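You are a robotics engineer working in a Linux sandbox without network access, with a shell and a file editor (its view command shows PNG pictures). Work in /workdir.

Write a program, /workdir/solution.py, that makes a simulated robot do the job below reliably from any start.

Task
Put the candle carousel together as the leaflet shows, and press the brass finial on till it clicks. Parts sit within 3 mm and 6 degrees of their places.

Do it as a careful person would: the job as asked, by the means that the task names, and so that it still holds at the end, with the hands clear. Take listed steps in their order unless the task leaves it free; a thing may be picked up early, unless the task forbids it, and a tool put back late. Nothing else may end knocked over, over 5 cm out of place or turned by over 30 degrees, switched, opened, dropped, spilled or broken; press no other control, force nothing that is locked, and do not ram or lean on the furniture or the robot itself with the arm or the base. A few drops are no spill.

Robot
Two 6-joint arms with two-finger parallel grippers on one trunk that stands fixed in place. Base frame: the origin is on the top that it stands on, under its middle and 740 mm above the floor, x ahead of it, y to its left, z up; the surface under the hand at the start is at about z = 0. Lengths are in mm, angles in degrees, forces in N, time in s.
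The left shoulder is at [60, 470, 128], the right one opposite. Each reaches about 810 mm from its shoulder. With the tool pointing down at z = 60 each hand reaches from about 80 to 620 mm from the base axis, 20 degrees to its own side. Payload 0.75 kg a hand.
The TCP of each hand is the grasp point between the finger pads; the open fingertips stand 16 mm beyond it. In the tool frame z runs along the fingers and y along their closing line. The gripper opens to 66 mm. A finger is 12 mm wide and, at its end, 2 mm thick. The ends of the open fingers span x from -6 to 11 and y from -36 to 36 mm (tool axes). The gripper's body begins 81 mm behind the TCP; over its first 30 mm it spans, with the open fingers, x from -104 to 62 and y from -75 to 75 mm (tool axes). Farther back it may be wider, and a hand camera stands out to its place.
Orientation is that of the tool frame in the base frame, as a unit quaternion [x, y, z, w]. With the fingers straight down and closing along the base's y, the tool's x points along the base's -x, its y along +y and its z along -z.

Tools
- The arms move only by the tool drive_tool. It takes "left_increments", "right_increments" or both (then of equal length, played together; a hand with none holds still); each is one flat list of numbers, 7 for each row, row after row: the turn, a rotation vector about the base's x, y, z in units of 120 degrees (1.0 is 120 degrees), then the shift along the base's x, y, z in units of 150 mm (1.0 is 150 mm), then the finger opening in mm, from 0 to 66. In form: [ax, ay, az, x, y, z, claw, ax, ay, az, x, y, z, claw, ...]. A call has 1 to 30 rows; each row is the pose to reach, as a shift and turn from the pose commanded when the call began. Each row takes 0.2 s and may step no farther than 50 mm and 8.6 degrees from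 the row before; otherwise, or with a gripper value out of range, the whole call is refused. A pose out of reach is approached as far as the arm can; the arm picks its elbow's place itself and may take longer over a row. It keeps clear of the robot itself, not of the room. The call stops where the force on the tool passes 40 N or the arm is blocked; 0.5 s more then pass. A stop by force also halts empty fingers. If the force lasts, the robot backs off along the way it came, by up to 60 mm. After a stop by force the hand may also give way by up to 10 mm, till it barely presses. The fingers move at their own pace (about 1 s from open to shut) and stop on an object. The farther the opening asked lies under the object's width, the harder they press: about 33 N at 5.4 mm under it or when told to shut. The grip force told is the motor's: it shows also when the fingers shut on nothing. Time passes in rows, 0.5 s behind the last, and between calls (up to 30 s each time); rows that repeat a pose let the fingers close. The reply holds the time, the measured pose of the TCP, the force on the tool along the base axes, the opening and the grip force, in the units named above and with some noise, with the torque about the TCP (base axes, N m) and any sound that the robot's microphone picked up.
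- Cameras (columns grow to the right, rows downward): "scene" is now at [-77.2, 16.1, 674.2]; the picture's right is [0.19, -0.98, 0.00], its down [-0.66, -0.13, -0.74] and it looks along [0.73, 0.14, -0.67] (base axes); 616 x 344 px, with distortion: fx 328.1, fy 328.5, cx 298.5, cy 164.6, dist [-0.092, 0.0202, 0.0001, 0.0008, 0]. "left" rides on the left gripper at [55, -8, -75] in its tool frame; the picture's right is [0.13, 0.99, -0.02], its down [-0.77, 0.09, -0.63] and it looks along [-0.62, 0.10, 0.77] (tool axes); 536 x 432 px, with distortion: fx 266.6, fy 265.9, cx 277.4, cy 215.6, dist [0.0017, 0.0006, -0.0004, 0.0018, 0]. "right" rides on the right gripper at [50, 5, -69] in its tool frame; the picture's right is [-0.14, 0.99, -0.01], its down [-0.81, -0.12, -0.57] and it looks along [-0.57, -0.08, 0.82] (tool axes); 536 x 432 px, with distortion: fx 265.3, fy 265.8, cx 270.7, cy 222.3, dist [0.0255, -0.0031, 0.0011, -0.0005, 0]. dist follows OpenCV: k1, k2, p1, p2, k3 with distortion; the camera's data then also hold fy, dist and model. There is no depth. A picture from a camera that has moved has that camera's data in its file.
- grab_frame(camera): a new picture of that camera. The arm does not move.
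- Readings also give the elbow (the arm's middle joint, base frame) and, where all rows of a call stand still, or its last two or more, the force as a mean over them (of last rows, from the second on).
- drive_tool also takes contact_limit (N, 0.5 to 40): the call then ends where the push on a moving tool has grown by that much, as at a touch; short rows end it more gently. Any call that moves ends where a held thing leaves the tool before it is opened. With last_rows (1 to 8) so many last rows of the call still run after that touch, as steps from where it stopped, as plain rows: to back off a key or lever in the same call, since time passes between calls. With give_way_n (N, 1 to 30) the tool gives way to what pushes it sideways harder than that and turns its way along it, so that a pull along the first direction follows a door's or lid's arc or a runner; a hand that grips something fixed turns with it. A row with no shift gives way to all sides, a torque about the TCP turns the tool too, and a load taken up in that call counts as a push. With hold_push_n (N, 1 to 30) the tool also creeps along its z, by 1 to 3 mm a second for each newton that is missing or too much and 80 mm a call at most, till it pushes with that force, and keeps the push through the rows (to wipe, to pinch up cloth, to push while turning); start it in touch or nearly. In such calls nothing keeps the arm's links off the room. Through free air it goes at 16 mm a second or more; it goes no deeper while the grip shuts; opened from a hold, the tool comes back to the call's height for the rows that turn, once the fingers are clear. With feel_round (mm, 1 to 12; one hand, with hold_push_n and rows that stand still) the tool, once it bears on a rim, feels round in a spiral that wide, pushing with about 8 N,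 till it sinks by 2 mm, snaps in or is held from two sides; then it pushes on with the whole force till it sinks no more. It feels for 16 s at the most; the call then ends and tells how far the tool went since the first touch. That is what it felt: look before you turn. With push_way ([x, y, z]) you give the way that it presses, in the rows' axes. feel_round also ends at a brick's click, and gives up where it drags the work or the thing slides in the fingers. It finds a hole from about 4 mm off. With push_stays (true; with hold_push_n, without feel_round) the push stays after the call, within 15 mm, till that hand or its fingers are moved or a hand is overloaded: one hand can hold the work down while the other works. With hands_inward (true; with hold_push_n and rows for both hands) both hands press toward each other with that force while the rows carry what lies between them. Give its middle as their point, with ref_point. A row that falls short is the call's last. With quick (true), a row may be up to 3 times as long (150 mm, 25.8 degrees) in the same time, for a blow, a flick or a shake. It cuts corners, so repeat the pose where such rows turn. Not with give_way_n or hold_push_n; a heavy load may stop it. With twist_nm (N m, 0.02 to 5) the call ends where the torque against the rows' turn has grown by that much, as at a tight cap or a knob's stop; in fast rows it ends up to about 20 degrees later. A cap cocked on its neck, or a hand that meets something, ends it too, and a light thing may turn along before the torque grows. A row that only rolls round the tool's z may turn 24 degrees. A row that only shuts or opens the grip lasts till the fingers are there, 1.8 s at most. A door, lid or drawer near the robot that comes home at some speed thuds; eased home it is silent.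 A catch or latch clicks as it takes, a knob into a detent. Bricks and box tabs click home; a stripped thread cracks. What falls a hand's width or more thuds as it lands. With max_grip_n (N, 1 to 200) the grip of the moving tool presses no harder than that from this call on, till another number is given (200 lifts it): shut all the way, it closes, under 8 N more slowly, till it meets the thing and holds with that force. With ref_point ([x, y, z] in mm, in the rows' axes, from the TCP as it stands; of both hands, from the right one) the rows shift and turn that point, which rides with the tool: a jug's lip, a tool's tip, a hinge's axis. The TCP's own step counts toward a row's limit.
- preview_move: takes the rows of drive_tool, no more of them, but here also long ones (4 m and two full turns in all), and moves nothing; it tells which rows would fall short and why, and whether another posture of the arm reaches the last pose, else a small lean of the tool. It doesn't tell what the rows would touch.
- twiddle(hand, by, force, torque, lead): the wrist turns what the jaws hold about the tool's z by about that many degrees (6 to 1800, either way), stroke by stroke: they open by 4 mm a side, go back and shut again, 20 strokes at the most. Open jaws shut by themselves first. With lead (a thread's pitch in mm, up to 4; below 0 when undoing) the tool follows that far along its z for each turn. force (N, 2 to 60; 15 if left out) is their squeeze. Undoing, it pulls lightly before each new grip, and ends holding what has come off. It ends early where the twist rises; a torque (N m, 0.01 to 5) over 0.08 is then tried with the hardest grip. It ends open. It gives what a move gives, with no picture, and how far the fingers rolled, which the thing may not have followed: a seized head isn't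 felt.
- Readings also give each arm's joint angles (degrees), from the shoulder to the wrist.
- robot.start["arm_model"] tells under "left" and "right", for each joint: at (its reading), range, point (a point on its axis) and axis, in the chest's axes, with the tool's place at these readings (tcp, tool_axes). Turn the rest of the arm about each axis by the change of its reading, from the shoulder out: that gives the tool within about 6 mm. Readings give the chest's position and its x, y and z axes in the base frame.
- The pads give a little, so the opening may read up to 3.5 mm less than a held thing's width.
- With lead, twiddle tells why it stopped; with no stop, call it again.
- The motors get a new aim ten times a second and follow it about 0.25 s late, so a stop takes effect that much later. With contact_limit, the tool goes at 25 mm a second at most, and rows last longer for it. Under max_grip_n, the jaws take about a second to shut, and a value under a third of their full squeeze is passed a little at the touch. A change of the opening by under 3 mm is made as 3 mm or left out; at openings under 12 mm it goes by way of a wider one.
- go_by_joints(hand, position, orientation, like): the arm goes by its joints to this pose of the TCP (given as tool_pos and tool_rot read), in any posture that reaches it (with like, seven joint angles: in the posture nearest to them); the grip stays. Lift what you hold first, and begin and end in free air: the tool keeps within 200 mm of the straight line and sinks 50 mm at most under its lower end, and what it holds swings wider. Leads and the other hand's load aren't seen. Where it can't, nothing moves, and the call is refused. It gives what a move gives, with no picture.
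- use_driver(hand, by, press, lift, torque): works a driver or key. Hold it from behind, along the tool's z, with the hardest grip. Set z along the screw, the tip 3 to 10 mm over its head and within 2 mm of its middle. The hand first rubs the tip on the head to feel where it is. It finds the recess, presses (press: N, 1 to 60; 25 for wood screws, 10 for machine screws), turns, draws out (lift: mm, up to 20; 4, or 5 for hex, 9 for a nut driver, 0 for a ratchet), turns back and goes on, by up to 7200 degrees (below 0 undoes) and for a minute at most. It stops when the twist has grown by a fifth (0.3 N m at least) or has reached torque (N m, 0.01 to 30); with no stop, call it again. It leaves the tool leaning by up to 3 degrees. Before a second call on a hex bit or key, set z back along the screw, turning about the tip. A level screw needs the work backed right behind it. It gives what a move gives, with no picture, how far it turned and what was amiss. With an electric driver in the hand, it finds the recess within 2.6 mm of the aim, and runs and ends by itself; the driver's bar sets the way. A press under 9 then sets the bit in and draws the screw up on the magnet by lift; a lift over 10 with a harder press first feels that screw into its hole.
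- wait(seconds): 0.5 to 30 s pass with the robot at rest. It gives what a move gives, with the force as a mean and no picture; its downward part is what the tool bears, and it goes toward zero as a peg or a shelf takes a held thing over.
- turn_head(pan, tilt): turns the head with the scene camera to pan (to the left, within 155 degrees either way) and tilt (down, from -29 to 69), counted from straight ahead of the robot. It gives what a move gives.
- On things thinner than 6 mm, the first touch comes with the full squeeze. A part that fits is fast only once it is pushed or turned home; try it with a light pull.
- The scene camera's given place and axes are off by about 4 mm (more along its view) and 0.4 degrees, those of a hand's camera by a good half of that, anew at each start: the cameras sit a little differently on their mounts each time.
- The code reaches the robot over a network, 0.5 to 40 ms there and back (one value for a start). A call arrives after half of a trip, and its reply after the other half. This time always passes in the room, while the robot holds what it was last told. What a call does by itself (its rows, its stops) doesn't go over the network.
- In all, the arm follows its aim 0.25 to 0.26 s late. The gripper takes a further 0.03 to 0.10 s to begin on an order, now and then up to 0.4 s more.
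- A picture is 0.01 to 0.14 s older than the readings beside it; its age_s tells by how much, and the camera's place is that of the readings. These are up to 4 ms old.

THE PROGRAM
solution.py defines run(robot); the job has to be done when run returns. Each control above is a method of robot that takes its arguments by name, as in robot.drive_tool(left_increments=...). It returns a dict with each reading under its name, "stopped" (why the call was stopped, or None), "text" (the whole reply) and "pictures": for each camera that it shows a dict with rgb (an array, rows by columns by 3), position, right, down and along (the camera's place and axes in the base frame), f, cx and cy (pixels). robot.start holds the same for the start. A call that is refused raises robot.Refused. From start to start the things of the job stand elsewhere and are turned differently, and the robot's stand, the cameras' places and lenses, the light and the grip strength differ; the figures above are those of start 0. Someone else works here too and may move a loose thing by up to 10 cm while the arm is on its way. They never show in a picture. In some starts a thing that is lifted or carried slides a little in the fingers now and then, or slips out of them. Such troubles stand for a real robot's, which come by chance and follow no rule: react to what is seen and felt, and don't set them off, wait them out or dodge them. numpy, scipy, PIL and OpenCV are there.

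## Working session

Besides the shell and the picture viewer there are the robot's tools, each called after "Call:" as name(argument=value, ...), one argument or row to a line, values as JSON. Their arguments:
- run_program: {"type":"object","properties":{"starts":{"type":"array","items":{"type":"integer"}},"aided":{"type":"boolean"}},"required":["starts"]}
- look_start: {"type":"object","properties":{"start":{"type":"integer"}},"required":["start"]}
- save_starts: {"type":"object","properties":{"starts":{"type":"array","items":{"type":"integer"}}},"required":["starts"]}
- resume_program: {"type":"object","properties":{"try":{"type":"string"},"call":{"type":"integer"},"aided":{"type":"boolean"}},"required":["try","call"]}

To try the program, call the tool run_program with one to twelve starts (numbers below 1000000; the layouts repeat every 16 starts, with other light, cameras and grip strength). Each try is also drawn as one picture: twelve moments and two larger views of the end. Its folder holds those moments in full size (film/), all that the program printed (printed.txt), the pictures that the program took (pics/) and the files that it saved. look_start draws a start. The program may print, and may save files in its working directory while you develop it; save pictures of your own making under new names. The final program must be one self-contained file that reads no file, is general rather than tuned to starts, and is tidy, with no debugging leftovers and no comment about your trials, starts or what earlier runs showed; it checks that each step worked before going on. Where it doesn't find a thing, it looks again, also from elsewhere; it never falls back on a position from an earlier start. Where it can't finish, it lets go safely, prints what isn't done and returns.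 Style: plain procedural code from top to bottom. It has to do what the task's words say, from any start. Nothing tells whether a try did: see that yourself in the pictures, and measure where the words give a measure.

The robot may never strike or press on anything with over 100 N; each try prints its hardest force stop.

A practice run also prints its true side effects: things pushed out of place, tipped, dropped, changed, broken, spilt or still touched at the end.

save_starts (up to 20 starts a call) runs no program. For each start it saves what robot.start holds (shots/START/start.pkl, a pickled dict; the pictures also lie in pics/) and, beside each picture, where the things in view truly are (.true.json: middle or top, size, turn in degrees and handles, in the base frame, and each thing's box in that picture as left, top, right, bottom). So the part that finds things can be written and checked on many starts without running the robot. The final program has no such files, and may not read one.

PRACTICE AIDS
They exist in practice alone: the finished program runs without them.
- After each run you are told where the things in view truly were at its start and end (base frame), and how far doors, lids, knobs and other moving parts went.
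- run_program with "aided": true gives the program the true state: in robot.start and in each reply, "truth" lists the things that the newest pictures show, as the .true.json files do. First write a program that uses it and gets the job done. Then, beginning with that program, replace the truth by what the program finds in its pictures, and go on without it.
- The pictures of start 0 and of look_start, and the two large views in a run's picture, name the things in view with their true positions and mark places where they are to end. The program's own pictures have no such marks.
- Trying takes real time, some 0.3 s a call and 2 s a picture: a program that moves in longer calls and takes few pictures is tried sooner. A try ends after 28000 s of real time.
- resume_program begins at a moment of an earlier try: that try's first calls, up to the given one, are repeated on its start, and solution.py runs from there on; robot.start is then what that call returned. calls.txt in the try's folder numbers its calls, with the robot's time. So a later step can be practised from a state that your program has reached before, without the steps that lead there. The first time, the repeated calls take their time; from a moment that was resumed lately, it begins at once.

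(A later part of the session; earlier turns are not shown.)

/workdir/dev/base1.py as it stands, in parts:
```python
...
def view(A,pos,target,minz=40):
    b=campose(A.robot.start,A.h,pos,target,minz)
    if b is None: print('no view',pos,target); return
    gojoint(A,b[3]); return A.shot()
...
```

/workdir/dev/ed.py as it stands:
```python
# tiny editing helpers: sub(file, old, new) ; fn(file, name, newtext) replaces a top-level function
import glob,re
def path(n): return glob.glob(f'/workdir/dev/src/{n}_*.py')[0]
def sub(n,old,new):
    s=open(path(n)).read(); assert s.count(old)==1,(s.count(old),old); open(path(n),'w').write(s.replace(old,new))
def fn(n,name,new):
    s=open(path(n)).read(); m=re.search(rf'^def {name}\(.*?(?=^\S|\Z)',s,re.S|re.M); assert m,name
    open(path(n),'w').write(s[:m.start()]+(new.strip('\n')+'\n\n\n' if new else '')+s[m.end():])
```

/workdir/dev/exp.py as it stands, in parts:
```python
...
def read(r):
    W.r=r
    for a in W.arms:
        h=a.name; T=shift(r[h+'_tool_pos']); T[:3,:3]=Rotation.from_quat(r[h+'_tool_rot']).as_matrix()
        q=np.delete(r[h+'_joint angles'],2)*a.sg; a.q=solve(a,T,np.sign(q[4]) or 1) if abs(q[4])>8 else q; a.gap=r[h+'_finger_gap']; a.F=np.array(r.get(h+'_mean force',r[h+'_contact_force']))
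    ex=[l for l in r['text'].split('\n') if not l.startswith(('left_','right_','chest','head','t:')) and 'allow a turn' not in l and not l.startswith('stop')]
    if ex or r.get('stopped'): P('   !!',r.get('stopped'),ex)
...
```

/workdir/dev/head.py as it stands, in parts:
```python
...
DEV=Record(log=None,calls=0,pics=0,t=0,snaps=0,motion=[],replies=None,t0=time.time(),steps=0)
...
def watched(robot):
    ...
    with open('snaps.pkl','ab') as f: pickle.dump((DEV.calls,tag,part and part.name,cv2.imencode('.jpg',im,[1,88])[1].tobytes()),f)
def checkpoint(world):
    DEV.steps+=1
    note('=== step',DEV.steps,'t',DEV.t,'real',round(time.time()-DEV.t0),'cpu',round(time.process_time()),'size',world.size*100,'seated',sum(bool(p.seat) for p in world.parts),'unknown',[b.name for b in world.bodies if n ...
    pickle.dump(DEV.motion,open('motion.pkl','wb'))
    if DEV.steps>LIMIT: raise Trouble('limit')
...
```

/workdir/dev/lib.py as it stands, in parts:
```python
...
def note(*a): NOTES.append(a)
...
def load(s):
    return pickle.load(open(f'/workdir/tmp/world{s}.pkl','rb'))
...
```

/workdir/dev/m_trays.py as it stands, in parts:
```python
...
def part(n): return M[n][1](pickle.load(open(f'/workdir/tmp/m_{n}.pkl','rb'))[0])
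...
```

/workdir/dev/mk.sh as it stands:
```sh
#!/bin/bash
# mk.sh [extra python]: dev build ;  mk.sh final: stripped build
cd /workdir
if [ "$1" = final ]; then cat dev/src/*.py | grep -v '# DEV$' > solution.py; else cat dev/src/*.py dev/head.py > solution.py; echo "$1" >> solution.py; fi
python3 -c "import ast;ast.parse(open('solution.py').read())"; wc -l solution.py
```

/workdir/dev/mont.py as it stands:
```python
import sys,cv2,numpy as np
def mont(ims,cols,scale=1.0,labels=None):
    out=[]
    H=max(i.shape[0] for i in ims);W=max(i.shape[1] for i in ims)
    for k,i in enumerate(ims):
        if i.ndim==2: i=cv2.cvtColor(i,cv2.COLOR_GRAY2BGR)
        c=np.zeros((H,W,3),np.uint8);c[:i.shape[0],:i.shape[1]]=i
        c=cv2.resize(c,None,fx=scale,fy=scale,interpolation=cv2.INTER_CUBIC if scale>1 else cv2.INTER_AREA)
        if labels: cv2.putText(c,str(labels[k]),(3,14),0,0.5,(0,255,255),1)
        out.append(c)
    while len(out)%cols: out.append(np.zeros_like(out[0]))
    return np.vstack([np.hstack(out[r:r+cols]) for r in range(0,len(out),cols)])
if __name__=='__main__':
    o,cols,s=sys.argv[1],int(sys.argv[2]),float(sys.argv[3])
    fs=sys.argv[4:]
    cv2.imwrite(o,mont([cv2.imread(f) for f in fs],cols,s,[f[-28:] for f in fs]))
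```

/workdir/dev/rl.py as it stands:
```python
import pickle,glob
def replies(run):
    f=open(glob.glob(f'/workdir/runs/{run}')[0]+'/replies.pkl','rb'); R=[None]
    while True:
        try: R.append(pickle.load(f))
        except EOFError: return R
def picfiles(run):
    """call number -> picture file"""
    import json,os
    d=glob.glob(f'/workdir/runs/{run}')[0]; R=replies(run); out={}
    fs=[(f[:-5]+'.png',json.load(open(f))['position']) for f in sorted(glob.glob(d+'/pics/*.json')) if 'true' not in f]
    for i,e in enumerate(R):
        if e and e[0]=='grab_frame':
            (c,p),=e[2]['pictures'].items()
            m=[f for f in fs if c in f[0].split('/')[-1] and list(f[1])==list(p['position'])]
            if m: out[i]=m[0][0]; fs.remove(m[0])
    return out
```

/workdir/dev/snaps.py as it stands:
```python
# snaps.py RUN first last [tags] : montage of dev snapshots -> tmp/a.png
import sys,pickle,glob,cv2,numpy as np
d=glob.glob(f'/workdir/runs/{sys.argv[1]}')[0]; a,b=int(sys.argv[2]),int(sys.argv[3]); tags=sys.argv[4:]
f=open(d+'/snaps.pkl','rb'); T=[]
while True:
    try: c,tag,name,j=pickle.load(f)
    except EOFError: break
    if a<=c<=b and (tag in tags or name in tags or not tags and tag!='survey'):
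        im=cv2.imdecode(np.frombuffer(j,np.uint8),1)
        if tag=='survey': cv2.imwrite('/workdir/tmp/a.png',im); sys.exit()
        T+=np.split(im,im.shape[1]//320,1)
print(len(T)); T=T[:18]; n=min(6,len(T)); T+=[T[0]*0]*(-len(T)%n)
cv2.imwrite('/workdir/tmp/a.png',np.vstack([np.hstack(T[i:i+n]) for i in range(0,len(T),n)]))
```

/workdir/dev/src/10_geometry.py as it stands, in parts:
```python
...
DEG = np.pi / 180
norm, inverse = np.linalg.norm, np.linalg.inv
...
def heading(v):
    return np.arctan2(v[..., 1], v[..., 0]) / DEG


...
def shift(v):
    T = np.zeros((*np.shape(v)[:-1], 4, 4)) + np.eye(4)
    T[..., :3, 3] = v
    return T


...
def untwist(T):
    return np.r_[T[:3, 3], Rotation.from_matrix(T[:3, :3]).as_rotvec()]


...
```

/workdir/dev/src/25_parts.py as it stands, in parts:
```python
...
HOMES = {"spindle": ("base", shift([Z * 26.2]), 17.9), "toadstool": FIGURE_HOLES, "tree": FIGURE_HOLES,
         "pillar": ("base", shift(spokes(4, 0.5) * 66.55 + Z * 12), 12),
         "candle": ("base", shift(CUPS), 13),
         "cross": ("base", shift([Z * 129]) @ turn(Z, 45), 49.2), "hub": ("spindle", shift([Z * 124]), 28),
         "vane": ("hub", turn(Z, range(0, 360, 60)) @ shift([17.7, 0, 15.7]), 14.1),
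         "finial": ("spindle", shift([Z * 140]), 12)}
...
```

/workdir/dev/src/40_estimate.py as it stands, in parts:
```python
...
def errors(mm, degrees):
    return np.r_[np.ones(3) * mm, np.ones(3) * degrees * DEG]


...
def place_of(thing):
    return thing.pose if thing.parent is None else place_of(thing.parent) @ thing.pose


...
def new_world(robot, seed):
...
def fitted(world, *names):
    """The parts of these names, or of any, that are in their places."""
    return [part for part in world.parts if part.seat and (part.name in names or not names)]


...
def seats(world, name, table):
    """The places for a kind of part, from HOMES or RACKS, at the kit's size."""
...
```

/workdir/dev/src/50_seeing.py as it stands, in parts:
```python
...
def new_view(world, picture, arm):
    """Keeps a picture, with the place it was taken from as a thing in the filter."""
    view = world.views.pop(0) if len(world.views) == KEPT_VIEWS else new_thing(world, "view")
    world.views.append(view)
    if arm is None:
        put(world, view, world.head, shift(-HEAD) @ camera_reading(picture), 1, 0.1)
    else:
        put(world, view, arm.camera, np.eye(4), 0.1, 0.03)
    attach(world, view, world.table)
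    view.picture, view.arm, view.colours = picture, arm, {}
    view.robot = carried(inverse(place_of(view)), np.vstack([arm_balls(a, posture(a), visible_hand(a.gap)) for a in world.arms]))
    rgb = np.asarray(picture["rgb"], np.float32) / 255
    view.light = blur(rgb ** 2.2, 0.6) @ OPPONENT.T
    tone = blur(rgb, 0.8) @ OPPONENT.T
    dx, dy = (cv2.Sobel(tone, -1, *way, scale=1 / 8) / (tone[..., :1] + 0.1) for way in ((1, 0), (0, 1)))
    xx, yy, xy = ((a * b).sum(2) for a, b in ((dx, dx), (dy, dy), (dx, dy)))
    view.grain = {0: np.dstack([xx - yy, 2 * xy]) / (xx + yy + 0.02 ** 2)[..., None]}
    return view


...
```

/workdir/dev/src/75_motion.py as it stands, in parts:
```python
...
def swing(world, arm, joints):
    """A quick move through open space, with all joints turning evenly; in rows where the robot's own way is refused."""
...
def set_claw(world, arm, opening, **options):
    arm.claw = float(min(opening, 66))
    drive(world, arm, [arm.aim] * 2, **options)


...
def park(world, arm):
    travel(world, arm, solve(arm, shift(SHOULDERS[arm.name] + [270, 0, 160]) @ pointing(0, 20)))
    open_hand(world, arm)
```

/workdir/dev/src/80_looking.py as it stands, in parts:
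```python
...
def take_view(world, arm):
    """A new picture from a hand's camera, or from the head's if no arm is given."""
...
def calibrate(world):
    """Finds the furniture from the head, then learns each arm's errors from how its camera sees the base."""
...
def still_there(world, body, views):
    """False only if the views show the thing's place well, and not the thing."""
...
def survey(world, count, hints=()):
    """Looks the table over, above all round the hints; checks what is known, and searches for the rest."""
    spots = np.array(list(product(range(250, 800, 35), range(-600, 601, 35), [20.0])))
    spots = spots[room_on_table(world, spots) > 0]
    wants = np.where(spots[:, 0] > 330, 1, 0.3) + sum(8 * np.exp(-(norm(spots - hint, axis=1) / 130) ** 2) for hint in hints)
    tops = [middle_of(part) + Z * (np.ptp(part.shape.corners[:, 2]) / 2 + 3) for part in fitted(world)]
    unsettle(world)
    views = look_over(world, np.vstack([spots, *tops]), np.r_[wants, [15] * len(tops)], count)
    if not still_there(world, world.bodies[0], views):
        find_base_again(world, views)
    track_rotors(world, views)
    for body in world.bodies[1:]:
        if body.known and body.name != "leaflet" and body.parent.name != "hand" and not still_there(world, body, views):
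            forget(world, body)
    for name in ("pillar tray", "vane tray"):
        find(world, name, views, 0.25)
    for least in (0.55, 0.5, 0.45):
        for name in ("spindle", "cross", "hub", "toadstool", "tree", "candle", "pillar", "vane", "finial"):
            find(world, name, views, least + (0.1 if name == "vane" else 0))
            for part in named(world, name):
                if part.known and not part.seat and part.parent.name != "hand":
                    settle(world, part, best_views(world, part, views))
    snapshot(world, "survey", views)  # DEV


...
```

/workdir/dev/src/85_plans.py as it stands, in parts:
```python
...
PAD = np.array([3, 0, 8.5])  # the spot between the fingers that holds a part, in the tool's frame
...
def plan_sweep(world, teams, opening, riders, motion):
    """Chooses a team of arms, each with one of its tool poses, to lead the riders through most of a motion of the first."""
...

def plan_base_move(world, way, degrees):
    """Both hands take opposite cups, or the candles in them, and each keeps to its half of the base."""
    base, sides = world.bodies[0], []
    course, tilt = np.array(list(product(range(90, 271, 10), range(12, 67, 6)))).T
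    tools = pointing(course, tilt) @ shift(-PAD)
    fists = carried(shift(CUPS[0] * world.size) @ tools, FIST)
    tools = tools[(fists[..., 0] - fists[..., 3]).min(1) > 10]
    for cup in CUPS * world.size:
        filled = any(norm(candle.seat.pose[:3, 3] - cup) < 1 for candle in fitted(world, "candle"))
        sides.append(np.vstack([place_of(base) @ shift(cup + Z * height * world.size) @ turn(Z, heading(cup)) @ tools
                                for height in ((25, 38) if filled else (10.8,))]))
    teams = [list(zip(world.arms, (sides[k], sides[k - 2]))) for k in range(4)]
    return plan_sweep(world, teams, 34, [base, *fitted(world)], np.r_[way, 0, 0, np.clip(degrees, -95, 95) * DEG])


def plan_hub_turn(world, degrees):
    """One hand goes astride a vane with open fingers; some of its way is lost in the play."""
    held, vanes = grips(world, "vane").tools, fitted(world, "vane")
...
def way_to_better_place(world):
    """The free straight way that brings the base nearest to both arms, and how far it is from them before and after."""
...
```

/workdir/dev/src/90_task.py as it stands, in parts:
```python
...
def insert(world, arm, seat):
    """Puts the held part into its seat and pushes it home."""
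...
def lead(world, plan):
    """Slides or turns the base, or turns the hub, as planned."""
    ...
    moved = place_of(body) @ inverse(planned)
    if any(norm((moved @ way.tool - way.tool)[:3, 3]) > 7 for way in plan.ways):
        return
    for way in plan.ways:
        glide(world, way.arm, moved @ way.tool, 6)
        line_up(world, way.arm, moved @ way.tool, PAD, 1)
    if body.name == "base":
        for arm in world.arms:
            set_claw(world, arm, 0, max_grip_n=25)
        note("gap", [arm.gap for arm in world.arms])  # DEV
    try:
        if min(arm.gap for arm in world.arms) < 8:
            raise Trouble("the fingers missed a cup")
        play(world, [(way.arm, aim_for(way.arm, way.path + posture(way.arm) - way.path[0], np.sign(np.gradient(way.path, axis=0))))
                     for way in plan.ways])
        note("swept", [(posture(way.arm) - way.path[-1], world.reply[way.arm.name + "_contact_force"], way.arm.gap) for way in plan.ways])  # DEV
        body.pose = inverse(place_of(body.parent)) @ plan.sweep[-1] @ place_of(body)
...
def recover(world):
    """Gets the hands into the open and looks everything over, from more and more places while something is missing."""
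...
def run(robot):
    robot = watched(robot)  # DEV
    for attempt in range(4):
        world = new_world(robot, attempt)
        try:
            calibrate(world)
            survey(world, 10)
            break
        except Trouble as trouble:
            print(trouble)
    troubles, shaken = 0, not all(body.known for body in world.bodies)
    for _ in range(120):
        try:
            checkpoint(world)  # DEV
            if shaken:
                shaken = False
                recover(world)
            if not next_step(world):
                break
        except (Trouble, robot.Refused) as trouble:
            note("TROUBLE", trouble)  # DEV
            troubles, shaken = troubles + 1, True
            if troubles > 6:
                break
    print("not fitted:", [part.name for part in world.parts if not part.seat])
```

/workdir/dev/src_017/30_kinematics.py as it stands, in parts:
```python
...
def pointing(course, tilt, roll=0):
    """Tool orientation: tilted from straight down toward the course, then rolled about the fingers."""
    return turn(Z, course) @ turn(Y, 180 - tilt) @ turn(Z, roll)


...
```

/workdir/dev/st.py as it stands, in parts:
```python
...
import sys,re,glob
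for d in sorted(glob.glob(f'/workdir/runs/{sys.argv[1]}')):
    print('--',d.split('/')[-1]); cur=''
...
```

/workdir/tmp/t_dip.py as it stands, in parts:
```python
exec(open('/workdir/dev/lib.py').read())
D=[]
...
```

Call:
run_program(
  starts=[10,7],
  aided=true,
)

```text
start 10: the program ran to its end; ended at 252 s after 155 calls; force stops 0; side effects: none; picture: runs/020_start10/film.png
truly, at the start (base frame, mm): carousel base middle [528.0, -101.0, 17.0], turned 82.0 degrees; turned pillar middle [423.0, -437.0, 66.0], turned 88.0 degrees; little candle middle [484.0, -439.0, 38.0], turned 88.0 degrees; turned pillar middle [425.0, -380.0, 66.0], turned 88.0 degrees; little candle middle [486.0, -382.0, 38.0], turned 88.0 degrees; turned pillar middle [427.0, -323.0, 66.0], turned 88.0 degrees; little candle middle [488.0, -325.0, 38.0], turned 88.0 degrees; turned pillar middle [429.0, -266.0, 66.0], turned 42.0 degrees; little candle middle [490.0, -269.0, 38.0], turned 29.0 degrees; spindle turntable middle [603.0, -422.0, 76.0], turned 88.0 degrees; top cross middle [607.0, -299.0, 17.0], turned 88.0 degrees; little fir tree middle [609.0, 373.0, 30.0], turned -115.0 degrees; toadstool middle [488.0, 380.0, 21.0], turned -123.0 degrees; vane hub middle [681.0, 397.0, 4.0], turned 172.0 degrees; carousel vane middle [520.0, 74.0, 8.0], turned 11.0 degrees; carousel vane middle [471.0, 179.0, 23.0], turned 179.0 degrees
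truly, at the end (base frame, mm): carousel base middle [455.0, -59.0, 17.0], turned 7.0 degrees; turned pillar middle [423.0, -437.0, 66.0], turned 88.0 degrees; little candle middle [484.0, -439.0, 38.0], turned 88.0 degrees; turned pillar middle [425.0, -380.0, 66.0], turned 88.0 degrees; little candle middle [486.0, -382.0, 38.0], turned 88.0 degrees; turned pillar middle [427.0, -323.0, 66.0], turned 88.0 degrees; little candle middle [488.0, -325.0, 38.0], turned 88.0 degrees; turned pillar middle [429.0, -266.0, 66.0], turned 42.0 degrees; little candle middle [490.0, -269.0, 38.0], turned 29.0 degrees; spindle turntable middle [603.0, -422.0, 76.0], turned 88.0 degrees; top cross middle [607.0, -299.0, 17.0], turned 88.0 degrees; little fir tree middle [609.0, 373.0, 30.0], turned -115.0 degrees; toadstool middle [488.0, 380.0, 21.0], turned -123.0 degrees; vane hub middle [681.0, 397.0, 4.0], turned 172.0 degrees; carousel vane middle [520.0, 74.0, 8.0], turned 11.0 degrees; carousel vane middle [471.0, 179.0, 23.0], turned 179.0 degrees

start 7: the program ran to its end; ended at 364 s after 213 calls; force stops 0; side effects: none; picture: runs/020_start7/film.png
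truly, at the start (base frame, mm): carousel base middle [475.0, 95.0, 15.0], turned 85.0 degrees; turned pillar middle [391.0, -282.0, 65.0], turned 92.0 degrees; little candle middle [455.0, -279.0, 36.0], turned 92.0 degrees; turned pillar middle [389.0, -224.0, 65.0], turned 92.0 degrees; little candle middle [452.0, -221.0, 36.0], turned 92.0 degrees; turned pillar middle [387.0, -165.0, 65.0], turned 92.0 degrees; little candle middle [450.0, -163.0, 36.0], turned 92.0 degrees; turned pillar middle [384.0, -107.0, 65.0], turned 92.0 degrees; little candle middle [427.0, -94.0, 36.0], turned 45.0 degrees; spindle turntable middle [575.0, -253.0, 75.0], turned 92.0 degrees; top cross middle [570.0, -126.0, 15.0], turned 92.0 degrees; little fir tree middle [320.0, 450.0, 36.0], turned -95.0 degrees; toadstool middle [440.0, 452.0, 27.0], turned -45.0 degrees; vane hub middle [421.0, 568.0, 2.0], turned 46.0 degrees; carousel vane middle [411.0, 266.0, 22.0], turned -172.0 degrees; carousel vane middle [403.0, 326.0, 22.0], turned -172.0 degrees
truly, at the end (base frame, mm): carousel base middle [402.0, 59.0, 15.0], turned 32.0 degrees; turned pillar middle [391.0, -282.0, 65.0], turned 92.0 degrees; little candle middle [455.0, -279.0, 36.0], turned 92.0 degrees; turned pillar middle [389.0, -224.0, 65.0], turned 92.0 degrees; little candle middle [452.0, -221.0, 36.0], turned 92.0 degrees; turned pillar middle [387.0, -165.0, 65.0], turned 92.0 degrees; little candle middle [450.0, -163.0, 36.0], turned 92.0 degrees; turned pillar middle [384.0, -107.0, 65.0], turned 92.0 degrees; little candle middle [427.0, -94.0, 36.0], turned 45.0 degrees; spindle turntable middle [575.0, -253.0, 75.0], turned 92.0 degrees; top cross middle [570.0, -126.0, 15.0], turned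 92.0 degrees; little fir tree middle [320.0, 450.0, 36.0], turned -95.0 degrees; toadstool middle [440.0, 452.0, 27.0], turned -45.0 degrees; vane hub middle [421.0, 568.0, 2.0], turned 46.0 degrees; carousel vane middle [411.0, 266.0, 22.0], turned -172.0 degrees; carousel vane middle [403.0, 326.0, 22.0], turned -172.0 degrees
```

```bash
cd /workdir && for s in 10 7; do grep -E "TURN|led|gap|TROUBLE|BASE|REFUSED|swept|step|VANE" runs/020_start$s/log.txt | sed 's/array//g; s/  */ /g' | cut -c1-220; done; grep PREV runs/020_start10/log.txt | cut -c1-250
```

```text
#43 === step 1 t 44.00 real 92 cpu 48 size 94.56 seated 0 unknown ['tree', 'pillar', 'finial']
#43 VANE True [470.4 66.59 10.53] 10.87
#43 VANE True [511.1 238.26 21.42] 179.54
#43 VANE True [648.54 238.06 21.8 ] -179.48
#43 VANE True [647.76 178.64 21.52] 179.59
#43 VANE True [510.62 179.57 21.55] 179.46
#43 VANE True [684.65 66.81 9.22] -93.08
#43 TURN base -45.00 [-75. 40.] 10.50 [('left', ([-50., 49., 58., 27., 36., -39.]), ([-40., 46., 64., -35., 38., 54.])), ('right', ([ 35., 31., 83., -10., 50., 28.]), ([ 56., 31., 83., -20., 66., 96.]))]
#55 gap [18.8, 18.8]
#56 swept [(([ 0.35, -0.06, 0.4 , -1.03, 0.07, 1.37]), [-8.3, 8.4, 0.8], 19.2), (([-0.38, 0.09, 0.45, -0.06, -0.45, 0.22]), [-2.7, -8.8, -0.6], 18.4)]
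#61 led [ 5.22 1.89 -0.06 0. 0. 4.09]
#63 BASE [-74.52 27.61 -0.04 -0.01 0. -40.91]
#63 TURN base -90.00 [-5. 5.] 11.41 [('left', ([-63., 43., 66., 31., 62., -78.]), ([-40., 56., 40., -24., 65., 55.])), ('right', ([ 36., 41., 64., 7., 65., -38.]), ([ 52., 29., 86., -14., 62., 77.]))]
#76 gap [18.8, 19.2]
#79 TROUBLE a move stopped short: stopped in row 18 (right hand): the held thing left the tool; the commanded pose is now the measured one
#112 BASE [-77.13 32.36 -0.64 -0. -0.01 -40.97]
#112 TURN base 72.00 [-32. 44.] 12.01 [('left', ([-43., 50., 52., -16., 52., 33.]), ([-62., 31., 86., 34., 54., -84.])), ('right', ([ 52., 29., 85., -14., 62., 77.]), ([ 44., 35., 74., 2., 59., -11.]))]
#125 gap [0.0, 0.0]
#127 TROUBLE the fingers missed a cup
#144 BASE [-77.09 32.23 -0.88 -0. -0.01 -40.47]
#41 === step 1 t 37.60 real 85 cpu 45 size 97.34 seated 0 unknown ['tree', 'pillar', 'finial']
#41 VANE True [582.81 407.96 19.99] -172.34
#41 VANE True [590.73 348.31 20.13] -172.23
#41 VANE True [450.63 329.95 19.97] -172.21
#41 VANE True [458.63 270.03 19.82] -172.33
#41 VANE True [429.31 390.97 21.81] -175.23
#41 VANE True [510.54 256.81 19.59] 6.58
#41 TURN base -45.00 [-90. -40.] 10.34 [('left', ([-35., 30., 84., 0., 54., 0.]), ([-40., 35., 76., -9., 61., 43.])), ('right', ([52., 47., 55., -8., 55., 20.]), ([ 69., 39., 71., -26., 68., 89.]))]
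#52 gap [19.7, 19.4]
#55 TROUBLE a move stopped short: stopped in row 24 (right hand): the held thing left the tool; the commanded pose is now the measured one
#104 BASE [-64.19 -37.81 -0.62 -0. 0. -32.21]
#104 TURN base -72.00 [-16. -8.] 13.22 [('left', ([-39., 24., 100., -9., 27., 15.]), ([-38., 58., 38., -30., 81., 85.])), ('right', ([ 51., 41., 65., 18., 69., -78.]), ([67., 45., 57., -6., 60., 18.]))]
#117 gap [19.4, 19.4]
#120 TROUBLE a move stopped short: stopped in row 17 (left hand): the held thing left the tool; the commanded pose is now the measured one
#167 BASE [-69.76 -42. -0.93 -0. -0. -35.2 ]
#167 TURN base 31.50 [-5. -2.] 21.47 [('left', ([-39., 34., 78., -7., 58., 34.]), ([-44., 25., 94., 2., 50., -6.])), ('right', ([ 66., 47., 56., -25., 81., 101.]), ([ 61., 36., 75., -25., 58., 71.]))]
#181 gap [0.0, 0.0]
#183 TROUBLE the fingers missed a cup
#202 BASE [-69.81 -41.94 -1.02 -0. -0. -35.21]
#146 PREVIEW [0, 61, 28, 0, 50, 0] every row is in reach
#146 PREVIEW [0, 63, 28, 0, 50, 0] every row is in reach
#146 PREVIEW [0, 65, 28, 0, 50, 0] every row is in reach
#146 PREVIEW [0, 67, 28, 0, 50, 0] every row is in reach
#146 PREVIEW [0, 60, 25, 0, 50, 0] every row is in reach
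#146 PREVIEW [0, 60, 22, 0, 50, 0] every row is in reach
#146 PREVIEW [0, 60, 19, 0, 50, 0] every row is in reach
#146 PREVIEW [0, 60, 15, 0, 50, 0] every row is in reach
#146 PREVIEW [0, 65, 20, 0, 50, 0] every row is in reach
```

```bash
cd /workdir && grep -i -B1 -A3 preview runs/012_start0/solution.py | cut -c1-200 | head -30; head -c 1800 runs/012_start0/printed.txt; python3 dev/snaps.py 020_start10 0 50 survey
```

```text
        r=robot.go_by_joints(hand=h,position=[float(v) for v in p],orientation=[float(v) for v in Ro.from_matrix(R).as_quat()]); log.append(('gbj',Q.copy(),r,None))
    print(robot.preview_move(left_increments=[0,0,0,0,0,.1,66])['text'])
    pickle.dump(log,open('log.pkl','wb'))
every row is in reach
```

View /workdir/tmp/a.png

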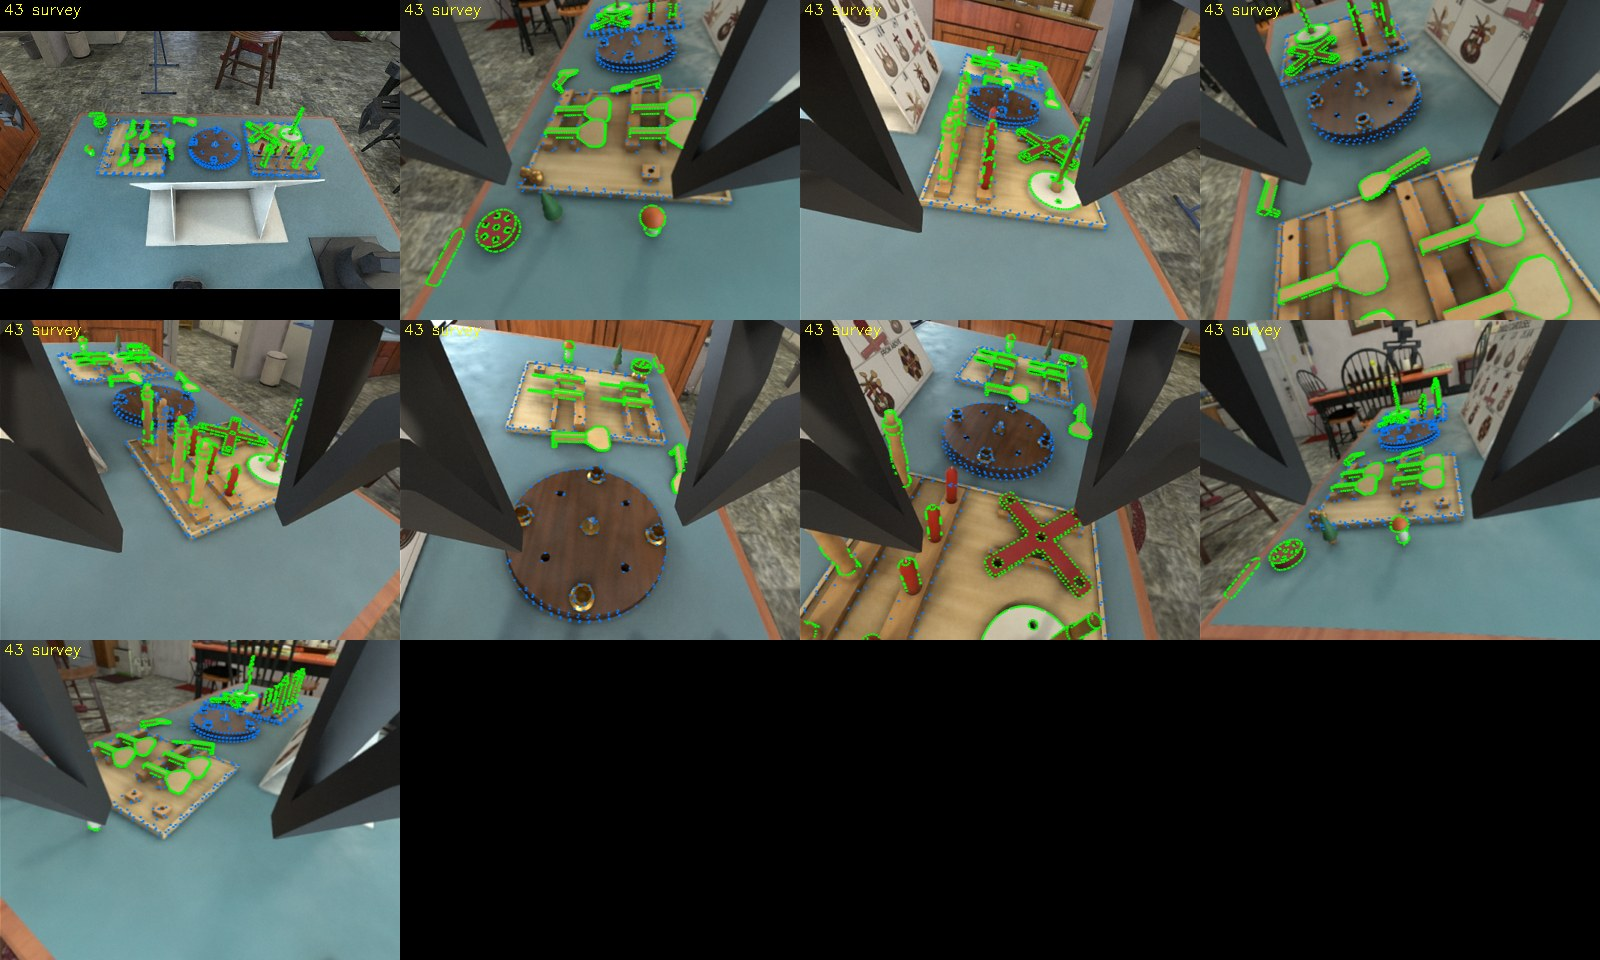

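```bash
cd /workdir && python3 - <<'E'
import sys; sys.path.insert(0,'/workdir/dev')
from rl import replies
import numpy as np
for run,ks in (('020_start10',(55,56,76,77)),('020_start7',(52,53,117,118))):
    R=replies(run)
    for k in ks:
        r=R[k][2]; print(run,k,*[(np.round(r[h+'_tool_pos']).tolist(),r[h+'_contact_force'],r[h+'_finger_gap'],r[h+'_gripper_force']) for h in('left','right')])
E
grep -E "^#(6[4-9]|7[0-9]|9[0-9]|10[0-9]) " runs/020_start10/log.txt | grep -E "base|line_up|glide" | cut -c1-170; grep -n "LIM\|margin" dev/kin.py dev/old/*.py | head
```

```text
020_start10 55 ([532.0, -20.0, 42.0], [2.6, -3.4, -0.1], 18.8, 23.1) ([516.0, -175.0, 42.0], [-0.8, 0.6, 6.3], 18.8, 23.1)
020_start10 56 ([519.0, -5.0, 43.0], [-8.3, 8.4, 0.8], 19.2, 23.2) ([389.0, -106.0, 38.0], [-2.7, -8.8, -0.6], 18.4, 21.8)
020_start10 76 ([398.0, -7.0, 40.0], [-1.4, 1.7, 0.5], 18.8, 22.4) ([511.0, -120.0, 39.0], [-9.3, -7.2, 1.3], 19.2, 23.6)
020_start10 77 ([474.0, 16.0, 44.0], [-4.2, 4.8, -1.1], 0.0, 4.8) ([432.0, -134.0, 40.0], [-1.1, -1.7, 0.1], 0.0, 22.4)
020_start7 52 ([483.0, 178.0, 37.0], [-1.1, -1.4, -0.1], 19.7, 24.7) ([469.0, 9.0, 36.0], [2.0, 3.8, 10.3], 19.4, 25.1)
020_start7 53 ([461.0, 126.0, 36.0], [-1.8, 0.6, 0.3], 19.6, 24.3) ([336.0, -2.0, 38.0], [-0.1, 2.8, 0.4], 0.0, 10.4)
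020_start7 117 ([457.0, 130.0, 36.0], [-0.3, -0.3, 5.4], 19.4, 22.9) ([359.0, -7.0, 38.0], [-3.0, -0.7, -0.3], 19.4, 24.5)
020_start7 118 ([480.0, 77.0, 38.0], [-4.0, 3.4, -1.0], 0.0, 4.6) ([320.0, 40.0, 38.0], [0.6, 2.4, -0.6], 0.0, 21.2)
#71 still base 0.80 430
#72 glide left [  0.   0. -64.] err [0.73 0.7  0.68] F [1.3, -1.1, 2.5]
#73 line_up 1 [ 0.41  0.41 -0.13]
#74 glide right [  9.  26. -41.] err [-0.17 -0.69  1.04] F [-7.0, -5.5, 0.7]
#74 line_up 0 [ 0.17  0.66 -1.04]
#91 track base False 0.30 335 [-0. -0.  0. -0.  0. -0.]
#93 track base True 0.46 300 [-4.49  0.35  0.15 -0.   -0.   -0.51]
#95 track base False 0.35 343 [ 0. -0. -0.  0. -0.  0.]
#95 still base 0.42 1279
#100 track base True 0.44 259 [-0.57  0.49 -0.06  0.   -0.    0.78]
#102 track base True 0.45 313 [ 0.11  0.16 -0.03  0.   -0.   -0.08]
#104 track base True 0.45 304 [ 0.19 -0.21 -0.07  0.   -0.    0.16]
#106 track base False 0.33 334 [ 0.  0.  0. -0. -0. -0.]
#108 track base True 0.50 236 [ 0.15 -0.04  0.03  0.   -0.    0.02]
```

```bash
cd /workdir && cat > dev/q.py <<'E'
# q.py RUNGLOB: quality percentiles of track/still per thing
import sys,glob,numpy as np,collections
for d in sorted(glob.glob(f'/workdir/runs/{sys.argv[1]}')):
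    Q=collections.defaultdict(list)
    for l in open(d+'/log.txt'):
        w=l.replace(' tray','_t').split()
        if len(w)>5 and w[1]=='track' and int(w[5])>50: Q[w[2]].append(float(w[4]))
        if len(w)>4 and w[1]=='still' and int(w[4])>50: Q[w[2]].append(float(w[3]))
    print(d.split('start')[-1].rjust(4),' '.join(f'{k[:3]+k[-2:]*("_" in k)} {np.percentile(v,10)*100:.0f}/{np.median(v)*100:.0f}' for k,v in sorted(Q.items())))
E
python3 dev/q.py '017*'; grep -h " find " runs/020_start10/log.txt | head -40 | cut -c1-90 | sed 's/  */ /g' | paste - - 
```

```text
   0 bas 55/76 can 66/76 cro 60/72 fin 83/85 fin 44/44 hub 51/57 pil 48/67 pil_t 49/58 spi 65/78 toa 63/68 tre 45/52 van 57/63 van_t 42/52
   1 bas 44/73 can 73/82 cro 61/68 fin 79/85 fin 38/46 hub 53/72 pil 50/68 pil_t 48/58 spi 70/76 toa 61/70 tre 44/71 van 56/68 van_t 42/51
  15 bas 54/75 can 67/76 cro 62/73 fin 86/87 hub 47/59 pil 34/46 pil_t 53/63 spi 78/84 toa 56/65 tre 23/72 van 51/63 van_t 40/52
   3 bas 46/72 can 66/78 cro 56/75 fin 87/89 fin 44/47 hub 54/70 pil 46/61 pil_t 50/61 spi 67/78 toa 58/64 tre 39/50 van 48/66 van_t 44/52
   5 bas 15/72 can 63/69 cro 68/74 fin 87/88 fin 74/74 hub 64/72 pil 39/48 pil_t 51/58 spi 77/84 toa 64/68 tre 63/69 van 60/70 van_t 46/59
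   9 bas 66/78 can 66/79 cro 64/78 fin 92/92 fin 42/64 hub 65/74 pil 59/70 pil_t 59/67 spi 70/82 toa 56/73 tre 37/66 van 57/70 van_t 46/59
#7 find base [ 537. -104. 11.] 0.22 0.57 262 0.54	#7 find leaflet [259. -84. 84.] 0.23 0.87 344 0.84
#43 find pillar tray [ 531. -351. 5.] 0.28 0.46 1354 0.49	#43 find vane tray [539. 206. 5.] 0.34 0.49 1397 0.51
#43 find spindle [ 600. -422. 29.] 0.36 0.72 545 0.73	#43 find cross [ 605. -296. 19.] 0.26 0.79 841 0.78
#43 find hub [678. 398. 5.] 0.34 0.74 358 0.74	#43 find toadstool [484. 380. 30.] 0.31 0.72 152 0.70
#43 find candle [ 487. -323. 38.] 0.21 0.75 125 0.67	#43 find candle [ 482. -437. 44.] 0.22 0.72 101 0.64
#43 find vane [521. 77. 13.] 0.33 0.75 412 0.76	#43 find vane [465. 239. 28.] 0.30 0.73 401 0.73
#43 find vane [605. 234. 25.] 0.27 0.74 310 0.73	#43 find vane [600. 179. 29.] 0.29 0.72 436 0.67
#43 find candle [741. 439. -5.] 0.09 0.69 146 0.56	#43 find candle [ 485. -383. 47.] 0.12 0.64 133 0.52
#43 find pillar [ 424. -434. 65.] 0.27 0.53 265 0.52	#43 find vane [465. 179. 26.] 0.27 0.70 370 0.69
#43 find vane [691. 23. 5.] 0.27 0.67 290 0.65	#43 find pillar [ 427. -263. 67.] 0.23 0.56 308 0.53
#43 find pillar [ 424. -378. 67.] 0.21 0.49 245 0.45	#95 find pillar [ 427. -321. 67.] 0.31 0.65 153 0.64
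#95 find tree [605. 376. 26.] 0.33 0.53 192 0.53	#112 find finial [ 464. -139. 31.] 0.22 0.58 110 0.50
```

```bash
cd /workdir && python3 - <<'E'
import sys; sys.path.insert(0,'/workdir/dev')
from ed import *
fn(85,'plan_base_move','''
def plan_base_move(world, way, degrees):
    """Both hands take opposite cups, candles or pillars from outside, so that the pads face along the rim."""
    base, teams = world.bodies[0], []
    course, tilt = np.array(list(product(range(160, 201, 5), range(18, 67, 4)))).T

    def tools_at(post, filling, bare, filled):
        heights = filled if any(norm(part.seat.pose[:3, 3] - post) < 1 for part in fitted(world, filling)) else bare
        spots = [shift(post + Z * height * world.size) @ pointing(course + heading(post), tilt) @ shift(depth * Z - PAD)
                 for height, depth in heights]
        return place_of(base) @ np.reshape(spots, (-1, 4, 4))

    for filling, bare, filled in (("candle", [(9.5, 0), (11, 0)], [(28, 7), (38, 7)]), ("pillar", [], [(30, 7), (64, 7)])):
        posts = [seat.pose[:3, 3] for seat in seats(world, filling, HOMES)]
        teams += [[(arm, tools_at(posts[k - 2 * i], filling, bare, filled)) for i, arm in enumerate(world.arms)] for k in range(4)]
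    return plan_sweep(world, teams, 34, [base, *fitted(world)], np.r_[way, 0, 0, np.clip(degrees, -70, 70) * DEG])
''')
sub(90,'''            set_claw(world, arm, 0, max_grip_n=25)''','''            set_claw(world, arm, 0, max_grip_n=200)''')
s=open('dev/head.py').read()
s=s.replace("def checkpoint(world):",'''def dump(world,tag,views=()):
    r,world.robot=world.robot,None; keep=[(v.light,v.grain,v.colours) for v in world.views]; asp={n:f.aspects for n,f in world.shapes.items()}
    for v in world.views: v.light=v.grain=v.colours=None
    pickle.dump((world,list(views)),open(f'world_{DEV.calls:04d}_{tag}.pkl','wb')); world.robot=r
    for v,k in zip(world.views,keep): v.light,v.grain,v.colours=k
def checkpoint(world):''')
open('dev/head.py','w').write(s)
sub(80,'''    if not still_there(world, world.bodies[0], views):
        find_base_again''','''    dump(world, "survey", views)  # DEV
    if not still_there(world, world.bodies[0], views):
        find_base_again''')
sub(90,'''            note("TROUBLE", trouble)  # DEV
''','''            note("TROUBLE", trouble)  # DEV
            dump(world, "trouble")  # DEV
''')
sub(50,'''    rgb = np.asarray(picture["rgb"], np.float32) / 255
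''','''    return developed(view)


def developed(view):
    """Adds to a view its light and its edges."""
    rgb = np.asarray(view.picture["rgb"], np.float32) / 255
''')
open('dev/lib.py','a').write('''def undump(pattern):
    w,views=pickle.load(open(sorted(glob.glob(f'/workdir/runs/{pattern}*.pkl'))[0],'rb'))
    for v in w.views: v.colours={}; developed(v)
    return w,views
def snapshot(*a): pass
def dump(*a): pass
''')
E
cat > tmp/e1.py <<'E'
play0=play
def play(world,tracks,**o):
    if len(tracks)==1: return play0(world,tracks,**o)
    for idx in np.array_split(np.arange(29),3):
        snapshot(world,'mid',[take_view(world,a) for a in world.arms])
        play0(world,[(a,x[idx]) for a,x in tracks]); note('swept',[(world.reply[a.name+'_contact_force'],a.gap) for a in world.arms])
    snapshot(world,'mid',[take_view(world,a) for a in world.arms])
def run(robot):
    raw=robot; robot=watched(robot); world=new_world(robot,0)
    a=world.arms[0]
    for b in world.arms: park(world,b)
    for q in ([0,20,60,0,30,0],[0,50,27,0,30,0],[0,55,20,0,30,0],[0,60,15,0,30,0],[0,64,15,0,30,0],[0,67,13,0,30,0],[0,20,60,0,30,0]):
        try: swing(world,a,np.array(q,float))
        except Exception as e: note('LIM',e)
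        note('LIM',q,a.reading.round(1))
    calibrate(world); survey(world,10); checkpoint(world); recover(world); checkpoint(world); dump(world,'end')
    home=place_of(world.bodies[0])
    for deg in (-45,70):
        try: lead(world,plan_base_move(world,way_to_better_place(world)[0],deg))
        except Trouble as e:
            note('TROUBLE',e); recover(world); break
        note('BASE',untwist(inverse(home)@place_of(world.bodies[0]))/errors(1,1))
    for a in world.arms: park(world,a)
E
bash dev/mk.sh "$(cat tmp/e1.py)"; timeout 300 python3 tmp/t_plan.py 0 10 1 7| cut -c1-200
```

```text
2160 solution.py
0: |spi r36 |tre l24 |toa l30 |pil r42 r42 r36 r60 |can r18 r36 B-45/32 r24 B-70/18 r30 |cro r18 |hub l24 |van l12 H l12 H l12 H l12 H l12 H l58[57]>va(3) l12 |fin l54 67s
10: |spi B0/85[5] r36 |tre l42 |toa B-27/0[6] l36 |pil r42 r42 r36 r30 |can r18 r36 r24 B70/0[5] r18 |cro r12 |hub l36 |van l30 H l30 H l30 H l30 H l17[44]>va(5) l30 H !!no grip reaches the vane |fin 
1: |spi r36 |tre l30 |toa l30 |pil r42 r42 r42 B-35/21[5] r42 |can r12 r36 r36 B-46/13[5] B-46/3 r30 |cro r24 |hub l24 |van l12 H l12 H l18 H l24 H l24 H l30[41]>ta(4) l6 |fin l48 70s
7: |spi B0/98[5] r36 |tre l30 |toa l30 |pil r42 r42 r42 r60 |can r24 r24 B-56/0 r24 B-70/0 r36 |cro r24 |hub l12 |van l24 l6 H l6 H l6 H l6 H l18 |fin l60[8] 76s
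```

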